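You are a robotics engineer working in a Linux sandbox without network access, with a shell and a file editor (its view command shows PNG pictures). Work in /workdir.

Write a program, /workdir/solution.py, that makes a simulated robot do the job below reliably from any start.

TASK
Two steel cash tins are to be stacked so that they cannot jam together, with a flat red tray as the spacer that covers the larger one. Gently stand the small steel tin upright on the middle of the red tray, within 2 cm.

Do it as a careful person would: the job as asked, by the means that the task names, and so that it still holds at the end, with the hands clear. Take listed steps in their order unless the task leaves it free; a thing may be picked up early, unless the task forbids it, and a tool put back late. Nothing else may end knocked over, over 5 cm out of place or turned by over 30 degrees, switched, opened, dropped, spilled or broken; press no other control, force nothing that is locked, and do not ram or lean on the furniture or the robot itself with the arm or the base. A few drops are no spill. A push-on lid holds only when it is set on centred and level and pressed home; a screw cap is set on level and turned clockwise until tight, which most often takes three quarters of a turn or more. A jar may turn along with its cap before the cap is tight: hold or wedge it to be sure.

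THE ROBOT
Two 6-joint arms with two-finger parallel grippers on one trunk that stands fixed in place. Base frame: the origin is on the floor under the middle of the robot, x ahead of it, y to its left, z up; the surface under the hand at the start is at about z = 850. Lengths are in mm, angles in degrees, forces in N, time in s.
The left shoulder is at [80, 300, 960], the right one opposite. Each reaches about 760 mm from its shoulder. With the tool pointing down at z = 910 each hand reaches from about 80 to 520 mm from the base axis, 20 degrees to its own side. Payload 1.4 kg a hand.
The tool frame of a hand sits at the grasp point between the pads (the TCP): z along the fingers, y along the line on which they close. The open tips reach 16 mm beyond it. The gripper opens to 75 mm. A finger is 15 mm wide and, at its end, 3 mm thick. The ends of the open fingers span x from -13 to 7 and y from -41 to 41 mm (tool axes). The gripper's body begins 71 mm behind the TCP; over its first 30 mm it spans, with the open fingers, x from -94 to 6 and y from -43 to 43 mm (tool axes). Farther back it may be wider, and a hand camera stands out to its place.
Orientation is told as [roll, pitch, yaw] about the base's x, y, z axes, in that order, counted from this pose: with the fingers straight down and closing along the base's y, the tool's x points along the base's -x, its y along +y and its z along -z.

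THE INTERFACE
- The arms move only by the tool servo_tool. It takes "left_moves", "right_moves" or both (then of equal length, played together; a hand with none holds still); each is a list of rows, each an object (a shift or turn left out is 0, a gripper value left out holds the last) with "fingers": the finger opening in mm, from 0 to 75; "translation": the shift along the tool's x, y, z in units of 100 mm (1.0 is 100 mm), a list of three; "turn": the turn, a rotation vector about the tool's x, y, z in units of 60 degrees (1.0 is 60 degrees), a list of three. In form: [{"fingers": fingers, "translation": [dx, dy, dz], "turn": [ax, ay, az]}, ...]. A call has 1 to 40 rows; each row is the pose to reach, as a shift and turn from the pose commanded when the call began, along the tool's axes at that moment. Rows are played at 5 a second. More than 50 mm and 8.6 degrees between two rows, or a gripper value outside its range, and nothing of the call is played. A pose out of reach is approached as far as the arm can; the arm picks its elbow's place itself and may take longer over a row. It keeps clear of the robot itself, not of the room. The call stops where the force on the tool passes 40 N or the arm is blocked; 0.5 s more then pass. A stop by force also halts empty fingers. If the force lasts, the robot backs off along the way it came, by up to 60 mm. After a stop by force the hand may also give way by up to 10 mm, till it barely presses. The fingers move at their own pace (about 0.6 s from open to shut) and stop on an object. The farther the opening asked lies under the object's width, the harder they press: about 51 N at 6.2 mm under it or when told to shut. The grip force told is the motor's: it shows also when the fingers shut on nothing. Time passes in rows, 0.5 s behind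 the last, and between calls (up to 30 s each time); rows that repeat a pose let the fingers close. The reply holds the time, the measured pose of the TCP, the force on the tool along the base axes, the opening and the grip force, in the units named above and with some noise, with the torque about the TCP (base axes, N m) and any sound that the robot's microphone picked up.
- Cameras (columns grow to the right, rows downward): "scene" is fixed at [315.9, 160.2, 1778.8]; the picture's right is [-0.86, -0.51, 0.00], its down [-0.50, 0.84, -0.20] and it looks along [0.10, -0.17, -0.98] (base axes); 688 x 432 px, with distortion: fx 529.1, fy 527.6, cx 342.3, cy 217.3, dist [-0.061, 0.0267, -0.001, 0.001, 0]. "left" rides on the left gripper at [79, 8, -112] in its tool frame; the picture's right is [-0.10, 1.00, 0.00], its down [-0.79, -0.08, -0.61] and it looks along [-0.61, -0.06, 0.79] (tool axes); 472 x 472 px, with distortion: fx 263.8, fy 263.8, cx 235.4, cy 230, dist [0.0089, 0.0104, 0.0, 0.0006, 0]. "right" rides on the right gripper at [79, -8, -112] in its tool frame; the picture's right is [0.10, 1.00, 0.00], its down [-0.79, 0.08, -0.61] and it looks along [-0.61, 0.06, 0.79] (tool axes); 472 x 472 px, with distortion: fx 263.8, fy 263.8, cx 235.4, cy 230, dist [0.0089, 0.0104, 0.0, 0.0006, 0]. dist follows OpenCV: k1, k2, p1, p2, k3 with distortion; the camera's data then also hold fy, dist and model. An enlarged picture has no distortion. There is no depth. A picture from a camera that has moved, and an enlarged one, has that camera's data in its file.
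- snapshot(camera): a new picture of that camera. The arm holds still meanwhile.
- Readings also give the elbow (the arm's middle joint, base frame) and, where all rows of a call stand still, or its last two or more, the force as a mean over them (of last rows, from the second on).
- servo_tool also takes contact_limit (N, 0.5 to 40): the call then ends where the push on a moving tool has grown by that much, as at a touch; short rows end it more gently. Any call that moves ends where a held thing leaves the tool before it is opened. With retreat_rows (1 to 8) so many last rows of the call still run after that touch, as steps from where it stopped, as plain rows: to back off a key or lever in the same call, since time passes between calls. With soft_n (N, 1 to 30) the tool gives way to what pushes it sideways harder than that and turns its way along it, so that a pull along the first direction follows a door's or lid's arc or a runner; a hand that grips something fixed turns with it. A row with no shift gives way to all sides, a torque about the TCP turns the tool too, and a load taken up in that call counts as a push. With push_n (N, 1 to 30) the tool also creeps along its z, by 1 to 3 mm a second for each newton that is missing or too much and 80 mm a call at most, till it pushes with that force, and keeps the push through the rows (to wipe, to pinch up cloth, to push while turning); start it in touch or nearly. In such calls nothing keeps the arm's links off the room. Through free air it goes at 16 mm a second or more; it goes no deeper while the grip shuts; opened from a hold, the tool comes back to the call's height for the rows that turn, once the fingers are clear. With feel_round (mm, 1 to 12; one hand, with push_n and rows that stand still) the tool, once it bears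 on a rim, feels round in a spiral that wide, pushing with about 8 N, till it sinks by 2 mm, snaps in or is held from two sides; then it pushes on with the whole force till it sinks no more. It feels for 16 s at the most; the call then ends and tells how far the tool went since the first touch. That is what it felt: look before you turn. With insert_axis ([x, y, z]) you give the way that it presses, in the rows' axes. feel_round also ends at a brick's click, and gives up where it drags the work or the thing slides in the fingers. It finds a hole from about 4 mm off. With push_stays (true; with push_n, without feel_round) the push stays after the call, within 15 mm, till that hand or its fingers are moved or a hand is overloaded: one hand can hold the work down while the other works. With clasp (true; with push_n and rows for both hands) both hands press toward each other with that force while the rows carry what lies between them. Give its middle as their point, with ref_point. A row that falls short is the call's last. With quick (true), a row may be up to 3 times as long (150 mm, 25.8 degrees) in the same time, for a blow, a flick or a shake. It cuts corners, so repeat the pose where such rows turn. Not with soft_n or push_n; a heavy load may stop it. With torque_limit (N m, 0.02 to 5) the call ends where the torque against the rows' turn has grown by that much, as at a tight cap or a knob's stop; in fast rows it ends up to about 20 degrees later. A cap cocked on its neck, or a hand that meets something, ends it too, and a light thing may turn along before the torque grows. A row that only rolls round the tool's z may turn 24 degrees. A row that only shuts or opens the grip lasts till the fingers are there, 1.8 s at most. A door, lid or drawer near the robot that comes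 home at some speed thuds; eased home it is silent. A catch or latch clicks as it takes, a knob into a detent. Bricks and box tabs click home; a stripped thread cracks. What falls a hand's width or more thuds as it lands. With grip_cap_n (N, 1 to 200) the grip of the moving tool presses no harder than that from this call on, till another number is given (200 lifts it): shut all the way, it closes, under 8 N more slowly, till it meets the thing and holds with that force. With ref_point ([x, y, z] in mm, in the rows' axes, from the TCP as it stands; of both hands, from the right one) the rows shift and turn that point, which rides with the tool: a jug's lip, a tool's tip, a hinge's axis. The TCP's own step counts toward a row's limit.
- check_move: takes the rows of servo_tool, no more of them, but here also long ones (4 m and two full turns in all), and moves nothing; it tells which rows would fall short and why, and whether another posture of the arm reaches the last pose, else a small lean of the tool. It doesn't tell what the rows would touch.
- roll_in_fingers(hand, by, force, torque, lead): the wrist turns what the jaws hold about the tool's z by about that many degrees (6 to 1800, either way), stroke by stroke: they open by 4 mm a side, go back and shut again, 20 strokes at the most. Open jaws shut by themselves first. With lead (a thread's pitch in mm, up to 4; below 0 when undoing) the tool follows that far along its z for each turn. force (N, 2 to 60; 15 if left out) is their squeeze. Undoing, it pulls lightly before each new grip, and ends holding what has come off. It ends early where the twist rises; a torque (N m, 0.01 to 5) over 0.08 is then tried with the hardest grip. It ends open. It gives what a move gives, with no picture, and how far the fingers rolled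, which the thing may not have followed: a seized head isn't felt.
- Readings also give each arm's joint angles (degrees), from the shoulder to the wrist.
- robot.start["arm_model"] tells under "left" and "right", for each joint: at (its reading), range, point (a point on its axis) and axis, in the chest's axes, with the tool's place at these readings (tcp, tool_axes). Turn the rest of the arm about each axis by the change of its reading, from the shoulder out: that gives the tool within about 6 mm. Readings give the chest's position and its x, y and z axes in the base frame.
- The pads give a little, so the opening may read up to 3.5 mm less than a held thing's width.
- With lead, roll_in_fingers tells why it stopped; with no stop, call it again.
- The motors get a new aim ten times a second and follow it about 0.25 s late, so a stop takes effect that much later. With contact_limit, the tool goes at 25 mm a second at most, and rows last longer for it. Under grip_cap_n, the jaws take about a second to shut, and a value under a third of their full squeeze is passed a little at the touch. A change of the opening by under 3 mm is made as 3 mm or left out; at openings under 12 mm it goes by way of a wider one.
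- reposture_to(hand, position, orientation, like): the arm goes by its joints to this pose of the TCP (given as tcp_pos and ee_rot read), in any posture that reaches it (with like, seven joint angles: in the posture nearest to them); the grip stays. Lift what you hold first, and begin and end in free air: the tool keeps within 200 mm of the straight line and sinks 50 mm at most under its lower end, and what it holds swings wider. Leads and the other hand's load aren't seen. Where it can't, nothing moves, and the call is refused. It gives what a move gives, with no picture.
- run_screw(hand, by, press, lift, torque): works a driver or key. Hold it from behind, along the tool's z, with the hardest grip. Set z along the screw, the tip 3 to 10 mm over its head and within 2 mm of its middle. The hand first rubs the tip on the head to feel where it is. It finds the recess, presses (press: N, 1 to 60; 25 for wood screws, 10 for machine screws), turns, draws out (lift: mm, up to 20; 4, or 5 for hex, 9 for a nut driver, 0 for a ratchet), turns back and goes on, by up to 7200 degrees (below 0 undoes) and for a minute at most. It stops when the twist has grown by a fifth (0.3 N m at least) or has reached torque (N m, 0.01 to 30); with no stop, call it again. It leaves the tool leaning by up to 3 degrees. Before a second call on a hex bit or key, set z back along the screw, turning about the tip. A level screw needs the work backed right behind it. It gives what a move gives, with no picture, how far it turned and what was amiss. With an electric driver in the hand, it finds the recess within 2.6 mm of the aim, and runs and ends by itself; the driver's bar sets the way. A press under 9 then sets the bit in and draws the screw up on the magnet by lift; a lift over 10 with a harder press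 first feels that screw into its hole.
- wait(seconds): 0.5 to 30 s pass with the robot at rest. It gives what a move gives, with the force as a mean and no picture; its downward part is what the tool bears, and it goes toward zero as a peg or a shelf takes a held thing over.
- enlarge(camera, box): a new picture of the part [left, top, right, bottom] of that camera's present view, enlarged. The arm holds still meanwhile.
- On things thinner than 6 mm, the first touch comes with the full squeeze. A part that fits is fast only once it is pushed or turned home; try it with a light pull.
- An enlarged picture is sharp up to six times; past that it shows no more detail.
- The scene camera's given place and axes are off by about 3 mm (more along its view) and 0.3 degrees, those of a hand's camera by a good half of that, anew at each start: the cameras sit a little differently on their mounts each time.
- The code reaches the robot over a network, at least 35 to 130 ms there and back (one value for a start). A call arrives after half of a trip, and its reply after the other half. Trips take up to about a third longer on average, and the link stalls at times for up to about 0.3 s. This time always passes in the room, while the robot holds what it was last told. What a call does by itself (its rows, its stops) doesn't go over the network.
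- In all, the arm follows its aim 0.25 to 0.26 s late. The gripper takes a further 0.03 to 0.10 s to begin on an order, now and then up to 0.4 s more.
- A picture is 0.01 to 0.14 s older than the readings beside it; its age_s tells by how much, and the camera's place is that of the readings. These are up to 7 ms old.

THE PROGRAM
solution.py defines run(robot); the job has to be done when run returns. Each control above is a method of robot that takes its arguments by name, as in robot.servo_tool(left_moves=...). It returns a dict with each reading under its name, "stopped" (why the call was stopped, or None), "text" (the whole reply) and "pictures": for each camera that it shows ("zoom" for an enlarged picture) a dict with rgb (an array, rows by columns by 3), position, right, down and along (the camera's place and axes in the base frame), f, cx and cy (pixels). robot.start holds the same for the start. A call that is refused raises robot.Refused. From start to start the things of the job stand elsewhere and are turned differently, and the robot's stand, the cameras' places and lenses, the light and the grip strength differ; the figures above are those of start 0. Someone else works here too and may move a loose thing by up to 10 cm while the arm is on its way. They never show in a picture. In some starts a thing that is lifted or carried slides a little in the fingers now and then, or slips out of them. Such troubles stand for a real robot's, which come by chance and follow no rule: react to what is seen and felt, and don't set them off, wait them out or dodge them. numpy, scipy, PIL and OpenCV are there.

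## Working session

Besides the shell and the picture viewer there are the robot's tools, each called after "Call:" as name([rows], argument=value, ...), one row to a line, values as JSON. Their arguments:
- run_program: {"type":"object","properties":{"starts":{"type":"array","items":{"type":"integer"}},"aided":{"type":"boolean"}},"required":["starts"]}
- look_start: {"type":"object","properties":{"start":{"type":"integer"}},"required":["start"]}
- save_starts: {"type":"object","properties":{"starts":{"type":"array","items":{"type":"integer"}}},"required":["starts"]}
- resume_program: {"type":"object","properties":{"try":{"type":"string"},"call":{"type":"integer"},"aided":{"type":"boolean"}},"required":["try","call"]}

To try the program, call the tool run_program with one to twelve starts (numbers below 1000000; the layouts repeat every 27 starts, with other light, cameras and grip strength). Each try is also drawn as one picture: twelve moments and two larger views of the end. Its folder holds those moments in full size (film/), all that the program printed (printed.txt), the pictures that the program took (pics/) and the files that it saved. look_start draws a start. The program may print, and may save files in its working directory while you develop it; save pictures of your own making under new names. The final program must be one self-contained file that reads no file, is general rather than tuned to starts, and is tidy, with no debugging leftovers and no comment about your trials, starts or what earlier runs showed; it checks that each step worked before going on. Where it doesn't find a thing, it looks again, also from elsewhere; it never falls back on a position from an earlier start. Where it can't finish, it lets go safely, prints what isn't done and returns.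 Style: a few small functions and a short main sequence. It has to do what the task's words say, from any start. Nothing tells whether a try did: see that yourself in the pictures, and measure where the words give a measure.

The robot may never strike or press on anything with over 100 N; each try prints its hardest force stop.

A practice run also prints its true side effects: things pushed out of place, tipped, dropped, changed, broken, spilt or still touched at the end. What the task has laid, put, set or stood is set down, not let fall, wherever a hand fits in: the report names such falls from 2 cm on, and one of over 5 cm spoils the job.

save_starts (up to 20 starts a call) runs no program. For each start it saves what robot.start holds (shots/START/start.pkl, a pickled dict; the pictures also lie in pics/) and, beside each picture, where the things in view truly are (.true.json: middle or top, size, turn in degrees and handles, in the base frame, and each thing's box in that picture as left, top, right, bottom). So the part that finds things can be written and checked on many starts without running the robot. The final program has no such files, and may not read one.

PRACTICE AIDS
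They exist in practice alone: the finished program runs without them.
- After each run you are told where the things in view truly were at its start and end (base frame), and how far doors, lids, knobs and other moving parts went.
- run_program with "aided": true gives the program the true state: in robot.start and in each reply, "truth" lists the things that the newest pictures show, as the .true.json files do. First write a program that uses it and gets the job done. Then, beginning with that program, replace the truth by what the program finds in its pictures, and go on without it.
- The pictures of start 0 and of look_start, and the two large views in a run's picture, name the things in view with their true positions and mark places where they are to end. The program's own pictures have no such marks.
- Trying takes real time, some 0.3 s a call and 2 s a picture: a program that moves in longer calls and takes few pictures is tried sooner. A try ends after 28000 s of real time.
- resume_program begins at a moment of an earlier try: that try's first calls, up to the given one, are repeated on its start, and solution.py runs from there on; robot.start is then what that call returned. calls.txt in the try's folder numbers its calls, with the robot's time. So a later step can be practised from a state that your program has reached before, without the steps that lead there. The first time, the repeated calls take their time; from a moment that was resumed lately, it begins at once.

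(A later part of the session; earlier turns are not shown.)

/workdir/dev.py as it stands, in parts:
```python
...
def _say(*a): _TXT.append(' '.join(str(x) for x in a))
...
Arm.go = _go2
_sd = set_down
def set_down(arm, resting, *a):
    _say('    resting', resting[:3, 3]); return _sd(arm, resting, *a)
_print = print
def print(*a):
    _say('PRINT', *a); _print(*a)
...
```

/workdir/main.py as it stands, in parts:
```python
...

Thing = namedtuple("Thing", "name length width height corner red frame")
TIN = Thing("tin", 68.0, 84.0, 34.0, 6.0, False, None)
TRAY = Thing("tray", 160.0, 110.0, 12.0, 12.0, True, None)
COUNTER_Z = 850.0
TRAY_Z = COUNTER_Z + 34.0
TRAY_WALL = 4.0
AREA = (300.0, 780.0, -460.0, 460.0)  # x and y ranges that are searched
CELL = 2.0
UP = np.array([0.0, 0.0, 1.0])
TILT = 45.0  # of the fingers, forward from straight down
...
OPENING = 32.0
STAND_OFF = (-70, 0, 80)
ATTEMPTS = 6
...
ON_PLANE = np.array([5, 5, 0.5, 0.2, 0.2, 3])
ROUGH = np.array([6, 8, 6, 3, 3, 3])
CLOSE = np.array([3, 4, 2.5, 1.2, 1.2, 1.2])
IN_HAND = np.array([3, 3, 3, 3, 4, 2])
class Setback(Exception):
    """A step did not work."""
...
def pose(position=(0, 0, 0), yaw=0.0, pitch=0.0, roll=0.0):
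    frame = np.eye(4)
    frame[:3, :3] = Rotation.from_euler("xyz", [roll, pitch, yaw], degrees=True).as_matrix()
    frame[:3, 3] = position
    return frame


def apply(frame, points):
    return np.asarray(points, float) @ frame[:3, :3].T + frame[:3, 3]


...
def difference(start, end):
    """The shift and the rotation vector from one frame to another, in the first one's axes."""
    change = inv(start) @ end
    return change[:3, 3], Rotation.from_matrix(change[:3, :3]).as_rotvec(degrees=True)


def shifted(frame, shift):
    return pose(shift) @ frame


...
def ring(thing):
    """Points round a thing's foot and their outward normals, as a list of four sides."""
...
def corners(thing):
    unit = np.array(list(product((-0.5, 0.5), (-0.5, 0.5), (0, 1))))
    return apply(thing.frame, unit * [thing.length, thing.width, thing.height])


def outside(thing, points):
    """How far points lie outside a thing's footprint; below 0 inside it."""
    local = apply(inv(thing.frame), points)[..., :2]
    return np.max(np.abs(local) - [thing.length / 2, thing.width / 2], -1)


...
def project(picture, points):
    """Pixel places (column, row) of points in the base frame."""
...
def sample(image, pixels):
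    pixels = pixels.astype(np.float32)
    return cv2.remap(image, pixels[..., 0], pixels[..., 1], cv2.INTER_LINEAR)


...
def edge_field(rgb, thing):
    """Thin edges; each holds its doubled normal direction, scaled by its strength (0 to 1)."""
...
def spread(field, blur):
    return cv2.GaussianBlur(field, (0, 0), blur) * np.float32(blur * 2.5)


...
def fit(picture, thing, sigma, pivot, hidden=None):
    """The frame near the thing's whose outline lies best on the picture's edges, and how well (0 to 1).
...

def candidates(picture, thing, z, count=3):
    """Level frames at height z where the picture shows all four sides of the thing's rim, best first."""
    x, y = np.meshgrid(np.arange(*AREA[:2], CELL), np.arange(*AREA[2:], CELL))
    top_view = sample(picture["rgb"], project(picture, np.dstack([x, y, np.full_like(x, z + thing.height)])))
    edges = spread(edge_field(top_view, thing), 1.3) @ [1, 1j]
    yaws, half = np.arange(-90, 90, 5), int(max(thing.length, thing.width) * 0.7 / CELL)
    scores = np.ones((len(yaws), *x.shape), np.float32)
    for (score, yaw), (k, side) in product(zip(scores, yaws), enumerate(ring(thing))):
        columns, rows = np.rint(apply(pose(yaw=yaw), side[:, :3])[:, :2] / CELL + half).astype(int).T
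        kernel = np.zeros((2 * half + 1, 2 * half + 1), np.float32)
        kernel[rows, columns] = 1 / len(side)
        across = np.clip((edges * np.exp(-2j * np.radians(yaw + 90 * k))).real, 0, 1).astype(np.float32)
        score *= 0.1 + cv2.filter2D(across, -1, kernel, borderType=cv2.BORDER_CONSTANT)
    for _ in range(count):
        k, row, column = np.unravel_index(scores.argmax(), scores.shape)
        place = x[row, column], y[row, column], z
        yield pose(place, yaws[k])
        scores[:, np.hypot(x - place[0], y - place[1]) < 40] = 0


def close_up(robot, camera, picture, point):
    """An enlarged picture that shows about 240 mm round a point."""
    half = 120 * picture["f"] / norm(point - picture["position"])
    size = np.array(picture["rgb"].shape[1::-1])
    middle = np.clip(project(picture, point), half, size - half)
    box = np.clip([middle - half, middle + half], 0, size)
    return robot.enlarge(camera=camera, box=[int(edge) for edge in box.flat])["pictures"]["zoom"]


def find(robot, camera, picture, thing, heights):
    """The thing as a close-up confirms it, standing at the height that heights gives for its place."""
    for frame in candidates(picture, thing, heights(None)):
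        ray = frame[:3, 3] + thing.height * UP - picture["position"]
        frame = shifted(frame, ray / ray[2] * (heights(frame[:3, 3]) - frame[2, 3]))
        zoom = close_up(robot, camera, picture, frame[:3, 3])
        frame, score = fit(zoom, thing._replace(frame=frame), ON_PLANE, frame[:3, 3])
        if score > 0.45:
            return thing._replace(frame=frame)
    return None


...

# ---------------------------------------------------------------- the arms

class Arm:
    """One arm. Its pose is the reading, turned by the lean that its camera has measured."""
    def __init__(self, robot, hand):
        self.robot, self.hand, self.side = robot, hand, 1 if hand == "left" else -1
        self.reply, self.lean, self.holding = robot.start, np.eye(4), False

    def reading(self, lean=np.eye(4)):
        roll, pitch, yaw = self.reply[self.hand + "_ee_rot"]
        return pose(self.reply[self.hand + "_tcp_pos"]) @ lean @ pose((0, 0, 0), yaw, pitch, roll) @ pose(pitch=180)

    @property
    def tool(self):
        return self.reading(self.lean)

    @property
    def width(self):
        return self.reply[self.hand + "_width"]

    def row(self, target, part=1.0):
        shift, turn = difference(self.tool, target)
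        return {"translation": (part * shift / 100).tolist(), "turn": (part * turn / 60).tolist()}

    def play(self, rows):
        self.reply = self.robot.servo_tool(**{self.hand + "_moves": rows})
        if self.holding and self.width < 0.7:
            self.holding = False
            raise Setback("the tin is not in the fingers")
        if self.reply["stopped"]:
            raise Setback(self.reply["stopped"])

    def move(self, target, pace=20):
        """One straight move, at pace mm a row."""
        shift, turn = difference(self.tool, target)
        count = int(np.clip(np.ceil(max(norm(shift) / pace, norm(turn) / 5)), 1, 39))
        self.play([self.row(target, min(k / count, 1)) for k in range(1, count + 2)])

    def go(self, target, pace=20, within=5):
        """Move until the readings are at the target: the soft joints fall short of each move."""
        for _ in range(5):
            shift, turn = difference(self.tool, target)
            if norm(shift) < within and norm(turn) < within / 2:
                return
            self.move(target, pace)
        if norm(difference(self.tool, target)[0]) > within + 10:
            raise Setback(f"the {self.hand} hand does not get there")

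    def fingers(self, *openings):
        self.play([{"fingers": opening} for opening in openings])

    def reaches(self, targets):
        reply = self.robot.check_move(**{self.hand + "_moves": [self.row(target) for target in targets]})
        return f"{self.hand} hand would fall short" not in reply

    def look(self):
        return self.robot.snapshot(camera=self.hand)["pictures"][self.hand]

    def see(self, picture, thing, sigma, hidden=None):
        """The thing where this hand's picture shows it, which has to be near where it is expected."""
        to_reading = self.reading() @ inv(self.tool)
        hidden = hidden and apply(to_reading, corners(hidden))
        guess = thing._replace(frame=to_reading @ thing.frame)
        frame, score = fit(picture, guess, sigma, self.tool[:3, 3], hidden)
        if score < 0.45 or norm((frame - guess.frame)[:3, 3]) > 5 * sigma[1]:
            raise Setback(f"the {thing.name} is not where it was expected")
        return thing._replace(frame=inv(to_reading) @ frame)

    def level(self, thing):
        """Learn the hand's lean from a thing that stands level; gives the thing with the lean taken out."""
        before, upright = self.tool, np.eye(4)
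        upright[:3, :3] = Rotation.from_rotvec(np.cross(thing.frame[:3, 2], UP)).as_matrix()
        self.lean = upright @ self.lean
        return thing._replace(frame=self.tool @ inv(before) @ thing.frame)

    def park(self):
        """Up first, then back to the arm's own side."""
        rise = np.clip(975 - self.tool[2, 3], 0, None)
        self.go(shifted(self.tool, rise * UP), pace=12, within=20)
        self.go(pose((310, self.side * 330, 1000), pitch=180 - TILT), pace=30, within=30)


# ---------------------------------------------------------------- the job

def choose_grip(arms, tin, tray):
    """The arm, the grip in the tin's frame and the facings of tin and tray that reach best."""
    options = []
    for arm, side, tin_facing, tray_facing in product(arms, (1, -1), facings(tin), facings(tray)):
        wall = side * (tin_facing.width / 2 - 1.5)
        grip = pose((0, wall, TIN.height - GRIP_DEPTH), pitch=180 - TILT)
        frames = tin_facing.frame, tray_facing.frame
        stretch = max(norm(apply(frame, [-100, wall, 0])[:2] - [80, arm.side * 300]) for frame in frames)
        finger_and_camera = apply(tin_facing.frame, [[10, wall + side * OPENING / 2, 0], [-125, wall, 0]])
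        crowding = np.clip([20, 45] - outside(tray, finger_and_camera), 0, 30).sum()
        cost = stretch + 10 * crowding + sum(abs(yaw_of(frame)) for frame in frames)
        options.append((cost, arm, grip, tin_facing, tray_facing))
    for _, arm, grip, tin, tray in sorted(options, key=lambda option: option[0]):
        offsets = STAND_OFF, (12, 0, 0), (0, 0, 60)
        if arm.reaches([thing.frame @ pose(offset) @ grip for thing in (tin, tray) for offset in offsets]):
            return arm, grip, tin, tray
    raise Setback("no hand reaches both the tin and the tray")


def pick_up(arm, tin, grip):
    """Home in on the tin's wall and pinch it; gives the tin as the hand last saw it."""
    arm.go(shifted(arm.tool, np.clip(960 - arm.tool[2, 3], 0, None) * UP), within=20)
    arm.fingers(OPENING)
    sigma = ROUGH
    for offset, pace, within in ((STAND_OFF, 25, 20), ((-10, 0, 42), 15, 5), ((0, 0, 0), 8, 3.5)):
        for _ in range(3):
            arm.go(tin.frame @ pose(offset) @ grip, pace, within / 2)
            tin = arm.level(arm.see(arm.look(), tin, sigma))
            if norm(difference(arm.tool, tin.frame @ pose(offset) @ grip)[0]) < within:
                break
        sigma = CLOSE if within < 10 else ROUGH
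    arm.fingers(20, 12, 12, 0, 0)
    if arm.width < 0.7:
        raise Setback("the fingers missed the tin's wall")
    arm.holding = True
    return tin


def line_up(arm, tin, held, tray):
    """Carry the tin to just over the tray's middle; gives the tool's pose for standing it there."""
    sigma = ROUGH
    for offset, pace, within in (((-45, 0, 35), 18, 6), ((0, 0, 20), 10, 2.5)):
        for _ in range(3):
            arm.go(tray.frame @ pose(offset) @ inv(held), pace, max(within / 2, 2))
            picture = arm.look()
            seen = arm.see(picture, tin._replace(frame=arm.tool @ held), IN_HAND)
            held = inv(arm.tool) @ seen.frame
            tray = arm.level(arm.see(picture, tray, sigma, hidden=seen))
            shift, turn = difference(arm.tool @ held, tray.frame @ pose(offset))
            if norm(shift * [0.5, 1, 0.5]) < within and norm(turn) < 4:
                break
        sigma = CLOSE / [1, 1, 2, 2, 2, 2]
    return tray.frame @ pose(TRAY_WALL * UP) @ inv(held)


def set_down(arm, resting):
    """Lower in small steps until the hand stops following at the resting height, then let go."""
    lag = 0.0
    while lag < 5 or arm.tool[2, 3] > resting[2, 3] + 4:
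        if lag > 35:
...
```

```bash
cd /workdir && cat runs/006_start26/log.txt; sed -n 2,30p runs/005_start1/log.txt | cut -c1-150 | grep -v "^.. snap\|enlarge" | head -0; tail -32 runs/005_start1/log.txt | cut -c1-150
```

```text
arrive [ 1.7  1.1 11. ] [ 1.8  1.2 10.8] [ 1.8  1.2 10.7] [ 1.8  1.2 10.7] [ 1.7  1.1 10.6]
(0, 0, -14) [  0.5  -0.5 -11.4] [  0.4  -0.5 -11.5] [  0.4  -0.5 -11.6] [  0.3  -0.5 -11.7] [  0.3  -0.5 -11.9]
(0, 0, -6) [ 0.   0.2 -5.4] [-0.1  0.3 -5.5] [-0.1  0.3 -5.6] [-0.1  0.3 -5.7] [ 0.   0.3 -6.1]
(0, 0, -2) [ 0.2 -0.2 -1. ] [ 0.2 -0.2 -1.1] [ 0.1 -0.2 -1.2] [ 0.1 -0.1 -1.3] [ 0.  -0.1 -1.5]
(0, 0, 2) [ 0.  -0.2  0. ] [ 0.  -0.2  0. ] [ 0.1 -0.2 -0.2] [ 0.1 -0.2 -0.2] [ 0.1 -0.3 -0.3]
(0, 0, 4) [-1.4  0.2  0.1] [-1.4  0.1  0.1] [-1.3  0.1  0.2] [-1.3  0.1  0.2] [-0.9  0.7  0.4]
(0, 0, 4) [0.1 0.  2.4] [0.1 0.  2.5] [ 0.2 -0.1  2.6] [ 0.2 -0.1  2.6] [ 0.3 -0.2  2.8]
(0, 0, 4) [-0.2  0.4  2.2] [-0.2  0.4  2.3] [-0.1  0.3  2.4] [-0.1  0.3  2.5] [0.  0.2 2.7]
(0, 0, 4) [0.3 0.1 3.1] [0.3 0.  3.2] [0.4 0.  3.3] [0.4 0.  3.3] [ 0.5 -0.1  3.5]
(0, 0, 4) [-0.4  0.2  2.9] [-0.4  0.1  3. ] [-0.3  0.1  3.1] [-0.3  0.1  3.2] [-0.2  0.   3.4]
(0, 0, -4) [ 0.9 -0.3  0.3] [ 0.9 -0.3  0.3] [ 0.9 -0.3  0.2] [ 0.8 -0.3  0.2] [ 0.8 -0.2  0.1]
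(0, 0, -4) [-0.7  0.3 -3.9] [-0.9  0.  -3.8] [-0.9  0.  -3.9] [-1.   0.  -3.9] [-1.  0. -4.]
(0, 0, -4) [ 0.1  0.1 -2.2] [ 0.   0.1 -2.2] [ 0.   0.1 -2.3] [ 0.   0.1 -2.3] [-0.1  0.2 -2.5]
(0, 0, -4) [ 0.2 -0.2 -2.4] [ 0.2 -0.2 -2.5] [ 0.2 -0.2 -2.5] [ 0.1 -0.2 -2.6] [ 0.1 -0.1 -2.8]
(0, 4, 0) [-0.2  2.3 -2.9] [-0.3  2.3 -2.9] [-0.3  2.4 -3. ] [-0.3  2.4 -3. ] [-0.3  2.6 -3.1]
(0, 4, 0) [ 0.2  4.3 -3.5] [ 0.2  4.4 -3.5] [ 0.2  4.4 -3.5] [ 0.1  4.4 -3.5] [ 0.1  4.5 -3.5]
(0, 4, 0) [ 0.1  4.1 -1.8] [ 0.1  4.1 -1.8] [ 0.1  4.2 -1.8] [ 0.1  4.2 -1.7] [ 0.   4.3 -1.7]
(0, -4, 0) [-0.7 -2.  -0.2] [-0.6 -2.  -0.1] [-0.6 -2.1  0. ] [-0.6 -2.1  0.1] [-0.5 -2.1  0.2]
(0, -4, 0) [-0.1 -3.7  2.5] [-0.1 -3.7  2.6] [ 0.  -3.8  2.7] [ 0.  -3.9  2.8] [ 0.1 -4.   2.9]
(0, -4, 0) [ 1.  -4.7  3.8] [ 1.  -4.7  3.9] [ 1.1 -4.8  3.9] [ 1.1 -4.8  3.9] [ 1.2 -5.   4. ]
(4, 0, 0) [ 2.8 -0.3 -0.7] [ 2.8 -0.3 -0.7] [ 2.9 -0.4 -0.6] [ 2.9 -0.4 -0.6] [ 3.  -0.4 -0.5]
(4, 0, 0) [ 3.2 -0.8 -0.2] [ 3.3 -0.9 -0.2] [ 3.3 -0.9 -0.1] [ 3.4 -0.9 -0.1] [ 3.5 -0.9  0. ]
(-4, 0, 0) [-0.8 -0.6 -0.1] [-0.8 -0.6 -0.2] [-0.9 -0.6 -0.3] [-0.9 -0.6 -0.3] [-1.  -0.5 -0.4]
(-4, 0, 0) [-3.6  0.8 -5.1] [-3.6  0.8 -5.1] [-3.7  0.8 -5.1] [-3.7  0.8 -5.1] [-3.8  0.8 -5.1]
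(0, 0, -30) [ -0.3  -0.2 -20.3] [ -0.4  -0.2 -20.4] [ -0.4  -0.2 -20.5] [ -0.4  -0.2 -20.6] [ -0.5   0.  -20.7]
(0, 0, 30) [-2.4  0.8 14.7] [-2.4  0.7 14.8] [-2.3  0.7 15. ] [-2.3  0.6 15.1] [-1.8  0.7 15.4]
(0, 0, 0) [0.  0.  0.1] [ 0.1 -0.1  0.2] [ 0.1 -0.1  0.3] [ 0.1 -0.1  0.5] [ 0.  -0.3  0.7]
(0, 0, 0) [ 0.  -0.1  0.1] [ 0.1 -0.1  0.2] [ 0.1 -0.1  0.3] [ 0.1 -0.2  0.4] [ 0.3 -0.2  0.6]
24 move<go<line_up l n 2 d 4 r 0.4 [505.1, 242.4, 955.8] [-2.7, -44.7, 1.9] F [ 3  0 -3] w 2.1 t 28.5 
    go left [ 1.1 -0.2  0.3] [-0.1 -0.   0.1]
25 snapshot {'camera': 'left'} tin [503.0, 200.0, 936.0] y-88.0 t2 tray [550.0, 200.0, 890.0] y0.0 t0
    fit tin 0.72 [505.3 203.2 925.7] [-1.6 -0.9  0. ] moved [0.4 2.5 0.5]
    fit tray 0.88 [554.6 202.8 891.5] [ 0.3 -1.  -1.9] moved [3.7 3.3 1.1]
26 move<go<line_up l n 7 d 52 r 2.7 [554.5, 240.7, 953.4] [-0.1, -46.0, -1.7] F [-4  0 -1] w 2.1 t 31.1 
27 move<go<line_up l n 3 d 11 r 1.2 [555.1, 241.2, 943.4] [0.1, -44.8, -1.9] F [-3  0 -1] w 2.1 t 32.3 
    go left [-0.1 -0.5 -1.3] [ 0.1 -0.  -0. ]
28 snapshot {'camera': 'left'} tin [551.0, 199.0, 923.0] y-90.0 t1 tray [550.0, 200.0, 890.0] y0.0 t0
    fit tin 0.68 [554.8 203.1 912.1] [ 0.3 -0.9 -1.6] moved [0.7 0.  0.1]
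    fit tray 0.90 [553.9 205.2 890.3] [ 0.7 -0.7 -2. ] moved [-0.5  2.5 -0.4]
    resting [554.3 242.8 925.9]
29 move<set_down<set_down l n 3 d 6 r 0.0 [557.5, 241.2, 940.8] [0.3, -45.2, -2.4] F [-3  0  0] w 2.1 t 34.2 
30 move<set_down<set_down l n 3 d 5 r 0.0 [557.9, 241.0, 936.6] [0.3, -45.0, -2.4] F [0 0 2] w 2.1 t 35.4 
31 move<set_down<set_down l n 3 d 4 r 0.0 [558.4, 241.6, 933.0] [0.3, -45.0, -2.4] F [0 0 1] w 2.1 t 36.5 
32 move<set_down<set_down l n 3 d 3 r 0.0 [558.4, 241.7, 930.7] [0.3, -45.0, -2.4] F [ 0 -1  1] w 2.1 t 37.7 
33 move<set_down<set_down l n 3 d 3 r 0.0 [557.6, 241.7, 926.5] [0.3, -44.9, -2.4] F [-1 -1  1] w 2.1 t 38.9 
34 move<set_down<set_down l n 2 d 3 r 0.0 [559.7, 241.4, 925.8] [0.2, -45.4, -2.3] F [0 0 2] w 2.1 t 39.8 
35 move<set_down<set_down l n 2 d 3 r 0.0 [560.3, 241.1, 925.4] [0.2, -45.7, -2.3] F [0 0 3] w 2.1 t 40.8 
36 move<set_down<set_down l n 2 d 3 r 0.0 [561.8, 241.2, 925.7] [0.1, -46.3, -2.2] F [0 0 4] w 2.1 t 41.8 
37 fingers<set_down<set_down l n 3 d 0 r 0.0 [561.4, 240.9, 923.2] [-0.1, -46.3, -2.1] F [-2 -1  2] w 26.0 t 43.3 
38 fingers l n 1 d 0 r 0.0 [561.5, 241.0, 923.0] [-0.1, -46.4, -2.2] F [0 1 2] w 32.1 t 44.1 
39 move<go<park l n 6 d 52 r 0.0 [559.7, 240.4, 957.8] [0.2, -44.3, -2.4] F [ 1  1 -2] w 32.1 t 45.9 
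    go left [ 1.8  0.6 17.2] [ 0.2 -2.1 -0.1]
40 move<go<park l n 10 d 269 r 2.7 [312.1, 329.7, 1005.5] [1.4, -47.3, -0.8] F [ 2 -1  2] w 32.1 t 48.4 
    go left [-2.1  0.3 -5.5] [ 0.3  1.6 -0.1]
41 snapshot {'camera': 'scene'} tin [559.0, 198.0, 905.0] y-90.0 t0 tray [550.0, 200.0, 890.0] y0.0 t0
42 enlarge {'camera': 'scene', 'box': [164, 175, 306, 317]} tin [559.0, 198.0, 905.0] y-90.0 t0 tray [550.0, 200.0, 890.0] y0.0 t0
    fit tray 0.86 [546.6 201.8 884.2] [ 0.  -0.  -0.1] moved [0.6 1.8 0.2]
43 enlarge {'camera': 'scene', 'box': [160, 169, 302, 311]} tin [559.0, 198.0, 905.0] y-90.0 t0 tray [550.0, 200.0, 890.0] y0.0 t0
    fit tin 0.90 [555.5 200.1 888.1] [-0.1  0.  -0.1] moved [-0.7  3.1  0.1]
PRINT Done: the tin stands on the middle of the tray.
```

```bash
cd /workdir && python - <<'E'
s=open('main.py').read()
a=s.index('def candidates('); b=s.index('def close_up(')
s=s[:a]+'''def candidates(picture, thing, z):
    """The three level frames at height z that best show all four sides of the thing's rim, with their scores."""
    x, y = np.meshgrid(np.arange(*AREA[:2], CELL), np.arange(*AREA[2:], CELL))
    top_view = sample(picture["rgb"], project(picture, np.dstack([x, y, np.full_like(x, z + thing.height)])))
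    edges = spread(edge_field(top_view, thing), 1.3) @ [1, 1j]
    yaws, half = np.arange(-90, 90, 5), int(max(thing.length, thing.width) * 0.7 / CELL)
    scores = np.ones((len(yaws), *x.shape), np.float32)
    for (score, yaw), (k, side) in product(zip(scores, yaws), enumerate(ring(thing))):
        columns, rows = np.rint(apply(pose(yaw=yaw), side[:, :3])[:, :2] / CELL + half).astype(int).T
        kernel = np.zeros((2 * half + 1, 2 * half + 1), np.float32)
        kernel[rows, columns] = 1 / len(side)
        across = np.clip((edges * np.exp(-2j * np.radians(yaw + 90 * k))).real, 0, 1).astype(np.float32)
        score *= 0.1 + cv2.filter2D(across, -1, kernel, borderType=cv2.BORDER_CONSTANT)
    for _ in range(3):
        k, row, column = np.unravel_index(scores.argmax(), scores.shape)
        place = x[row, column], y[row, column], z
        yield scores[k, row, column], pose(place, yaws[k])
        scores[:, np.hypot(x - place[0], y - place[1]) < 40] = 0


'''+s[b:]
a=s.index('def find('); b=s.index('# ---------------------------------------------------------------- the arms')
s=s[:a]+'''def confirm(robot, camera, picture, thing, spots):
    """The thing at the best of the spots where a close-up shows its outline, or None."""
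    for _, frame in sorted(spots, key=lambda spot: -spot[0]):
        zoom = close_up(robot, camera, picture, frame[:3, 3])
        frame, score = fit(zoom, thing._replace(frame=frame), ON_PLANE, frame[:3, 3])
        if score > thing.least_score:
            return thing._replace(frame=frame)
    return None


def find_both(robot, camera, tray):
    """The tin, on the tray or on the counter, and the tray unless it is known; None for what is not seen."""
    picture = robot.snapshot(camera=camera)["pictures"][camera]
    tray = tray or confirm(robot, camera, picture, TRAY, candidates(picture, TRAY, TRAY_Z))
    if tray is None:
        return None, None
    spots = [spot for z in (COUNTER_Z, TRAY_Z + TRAY_WALL) for spot in candidates(picture, TIN, z)
             if (outside(tray, spot[1][:3, 3]) < 0) == (z > COUNTER_Z)]
    return confirm(robot, camera, picture, TIN, spots), tray


'''+s[b:]
s=s.replace('"name length width height corner red frame"','"name length width height corner red least_score frame"').replace('6.0, False, None','6.0, False, 0.45, None').replace('12.0, True, None','12.0, True, 0.35, None')
s=s.replace('if score < 0.45 or','if score < thing.least_score or')
s=s.replace('self.reply, self.lean, self.holding = robot.start, np.eye(4), False','self.reply, self.lean = robot.start, np.eye(4)\n        self.busy = False  # it has left its resting place\n        self.taken_at = None  # the tool\'s pose when it took the tin that it holds')
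s=s.replace('''        if self.holding and self.width < 0.7:
            self.holding = False
''','''        if self.taken_at is not None and self.width < 0.7:
            self.taken_at = None
''')
s=s.replace('''        self.reply = self.robot.servo_tool(''','''        self.busy = True
        self.reply = self.robot.servo_tool(''')
a=s.index('    def go('); b=s.index('    def fingers(')
s=s[:a]+'''    def go(self, target, pace=20, within=5):
        """Move until the readings are at the target: the soft joints fall short of each move."""
        shortfall = np.zeros(3)
        for _ in range(5):
            shift, turn = difference(self.tool, target)
            if norm(shift) < within and norm(turn) < within / 2:
                return
            if norm(shortfall) > 70:
                raise Setback(f"the {self.hand} hand does not get there")
            self.move(target, pace)
            shortfall += (target - self.tool)[:3, 3]

    def lift_off(self):
        """The first centimetre upward, in short moves: a long one swerves as it begins."""
        target = shifted(self.tool, 11 * UP)
        for _ in range(12):
            if self.height > target[2, 3] - 4:
                return
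            self.move(target, pace=6)

    def rise_to(self, height):
        self.go(shifted(self.tool, max(height - self.height, 0) * UP), pace=12, within=12)

'''+s[b:]
s=s.replace('''    @property
    def width(self):''','''    @property
    def height(self):
        return self.tool[2, 3]

    @property
    def width(self):''')
a=s.index('    def park('); b=s.index('def choose_grip(')
s=s[:a]+'''    def park(self):
        """Up and out of the tin, then back to the arm's own side."""
        self.lift_off()
        self.fingers(OPENING)
        self.rise_to(975)
        self.go(pose((310, self.side * 330, 1000), pitch=180 - TILT), pace=30, within=40)
        self.busy = False


# ---------------------------------------------------------------- the job

def survey(robot, arms):
    """The tin and the tray: from the scene camera, again with the arms aside, then from each hand."""
    tin, tray = find_both(robot, "scene", None)
    if tin is None:
        for arm in arms:
            arm.park()
        tin, tray = find_both(robot, "scene", None)
    for arm in arms:
        if tin is None:
            arm.go(pose((330, arm.side * 130, 1000), pitch=180), pace=30)
            tin, tray = find_both(robot, arm.hand, tray)
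            arm.park()
    if tin is None:
        raise Setback(f"the {'tin' if tray else 'tray'} is not to be seen")
    return tin, tray


'''+s[b:]
a=s.index('def pick_up(')
s=s[:a]+'''def pick_up(arm, tin, grip):
    """Home in on the tin's wall and pinch it; gives the tin as the hand last saw it."""
    arm.rise_to(965)
    arm.fingers(OPENING)
    stations = (STAND_OFF, 25, 20, ROUGH), ((-10, 0, 42), 15, 5, CLOSE), ((0, 0, 0), 8, 3.5, CLOSE)
    for offset, pace, within, sigma in stations:
        for _ in range(3):
            arm.go(tin.frame @ pose(offset) @ grip, pace, within * 0.6)
            tin = arm.level(arm.see(arm.look(), tin, sigma))
            miss = norm(difference(arm.tool, tin.frame @ pose(offset) @ grip)[0])
            if miss < within:
                break
        if miss > within + 5:
            raise Setback("the hand does not line up with the tin")
    arm.fingers(20, 12, 12, 0, 0)
    if arm.width < 0.7:
        raise Setback("the fingers missed the tin's wall")
    arm.taken_at = arm.tool
    return tin


def line_up(arm, tin, held, tray):
    """Carry the tin to just over the tray's middle; gives the tool's pose for standing it there."""
    stations = ((-45, 0, 35), 18, 8, ROUGH), ((0, 0, 22), 10, 4, CLOSE / [1, 1, 2, 2, 2, 2])
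    for offset, pace, within, sigma in stations:
        for _ in range(3):
            arm.go(tray.frame @ pose(offset) @ inv(held), pace, within * 0.7)
            picture = arm.look()
            tin = arm.see(picture, tin._replace(frame=arm.tool @ held), IN_HAND)
            held = inv(arm.tool) @ tin.frame
            tray = arm.level(arm.see(picture, tray, sigma, hidden=tin))
            shift, turn = difference(arm.tool @ held, tray.frame @ pose(offset))
            if norm(shift) < within and norm(turn) < 4:
                break
    return tray.frame @ pose(TRAY_WALL * UP) @ inv(held)


def lower(arm, resting):
    """Lower in short steps until the hand stops following; tells whether that is at the resting pose."""
    lag = 0.0
    while lag < 35:
        gap = arm.height - resting[2, 3]
        if gap < 4 and lag > 4:
            return True
        step = np.clip(gap / 3, 3, 6)
        course = shifted(resting, gap * UP) if gap > 3 and lag < 12 else arm.tool
        arm.move(shifted(course, -step * UP), pace=3)
        sunk = resting[2, 3] + gap - arm.height
        lag = lag + step - sunk if sunk < 1.5 else 0.0
    return False


def let_go(arm):
    """Open only a little, so that the outer finger stays off the tray's rim."""
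    arm.taken_at = None
    arm.fingers(14, 14)


def move_tin(arms, tin, tray):
    arm, grip, tin, tray = choose_grip(arms, tin, tray)
    seen = pick_up(arm, tin, grip)
    held = inv(arm.tool) @ seen.frame
    tray = tray._replace(frame=shifted(tray.frame, (seen.frame - tin.frame)[:3, 3]))
    arm.lift_off()
    arm.rise_to(tray.frame[2, 3] + 38 + grip[2, 3])
    if not lower(arm, line_up(arm, seen, held, tray)):
        raise Setback("the tin does not come down on the tray's floor")
    let_go(arm)


def clear(arm):
    """Put the tin back if the hand still holds it, and take the hand away."""
    if arm.taken_at is not None:
        arm.lift_off()
        arm.rise_to(955)
        arm.go(shifted(arm.taken_at, (arm.height - arm.taken_at[2, 3]) * UP))
        lower(arm, arm.taken_at)
        let_go(arm)
    if arm.busy:
        arm.park()


def stands_on_middle(tin, tray):
    offset = apply(inv(tray.frame), tin.frame[:3, 3])
    return norm(offset[:2]) < 12 and outside(tray, corners(tin)).max() < -TRAY_WALL


def run(robot):
    arms = [Arm(robot, "left"), Arm(robot, "right")]
    for attempt in range(ATTEMPTS + 2):
        try:
            for arm in arms:
                clear(arm)
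            tin, tray = survey(robot, arms)
            if stands_on_middle(tin, tray):
                print("Done: the tin stands on the middle of the tray.")
                return
            if attempt < ATTEMPTS:
                move_tin(arms, tin, tray)
        except (Setback, robot.Refused) as reason:
            print(f"Setback: {reason}.")
    print("Not done: the tin does not stand on the middle of the tray.")
'''
open('main.py','w').write(s)
d=open('dev.py').read()
d=d.replace('''_sd = set_down
def set_down(arm, resting, *a):
    _say('    resting', resting[:3, 3]); return _sd(arm, resting, *a)
''','''_sd = lower
def lower(arm, resting, *a):
    _say('    resting', resting[:3, 3]); return _sd(arm, resting, *a)
_lu = line_up
def line_up(arm, tin, held, *a):
    _say('    tcp in tin', inv(held)[:3, 3]); return _lu(arm, tin, held, *a)
''')
open('dev.py','w').write(d)
open('dev2.py','w').write('''
_confirm = confirm
def confirm(robot, camera, picture, thing, spots):
    spots = sorted(spots, key=lambda spot: -spot[0])
    _say('    spots', thing.name, *['%.2f %s' % (s ** .25, f[:3, 3]) for s, f in spots])
    if not thing.red and robot.n < 4:
        for spot in spots[1:]:
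            _say('    NEG'); _confirm(robot, camera, picture, thing, [spot])
    return _confirm(robot, camera, picture, thing, spots)
''')
E
cat main.py dev.py dev2.py > solution.py && python -c "import solution"
```

```text
(no output)
```

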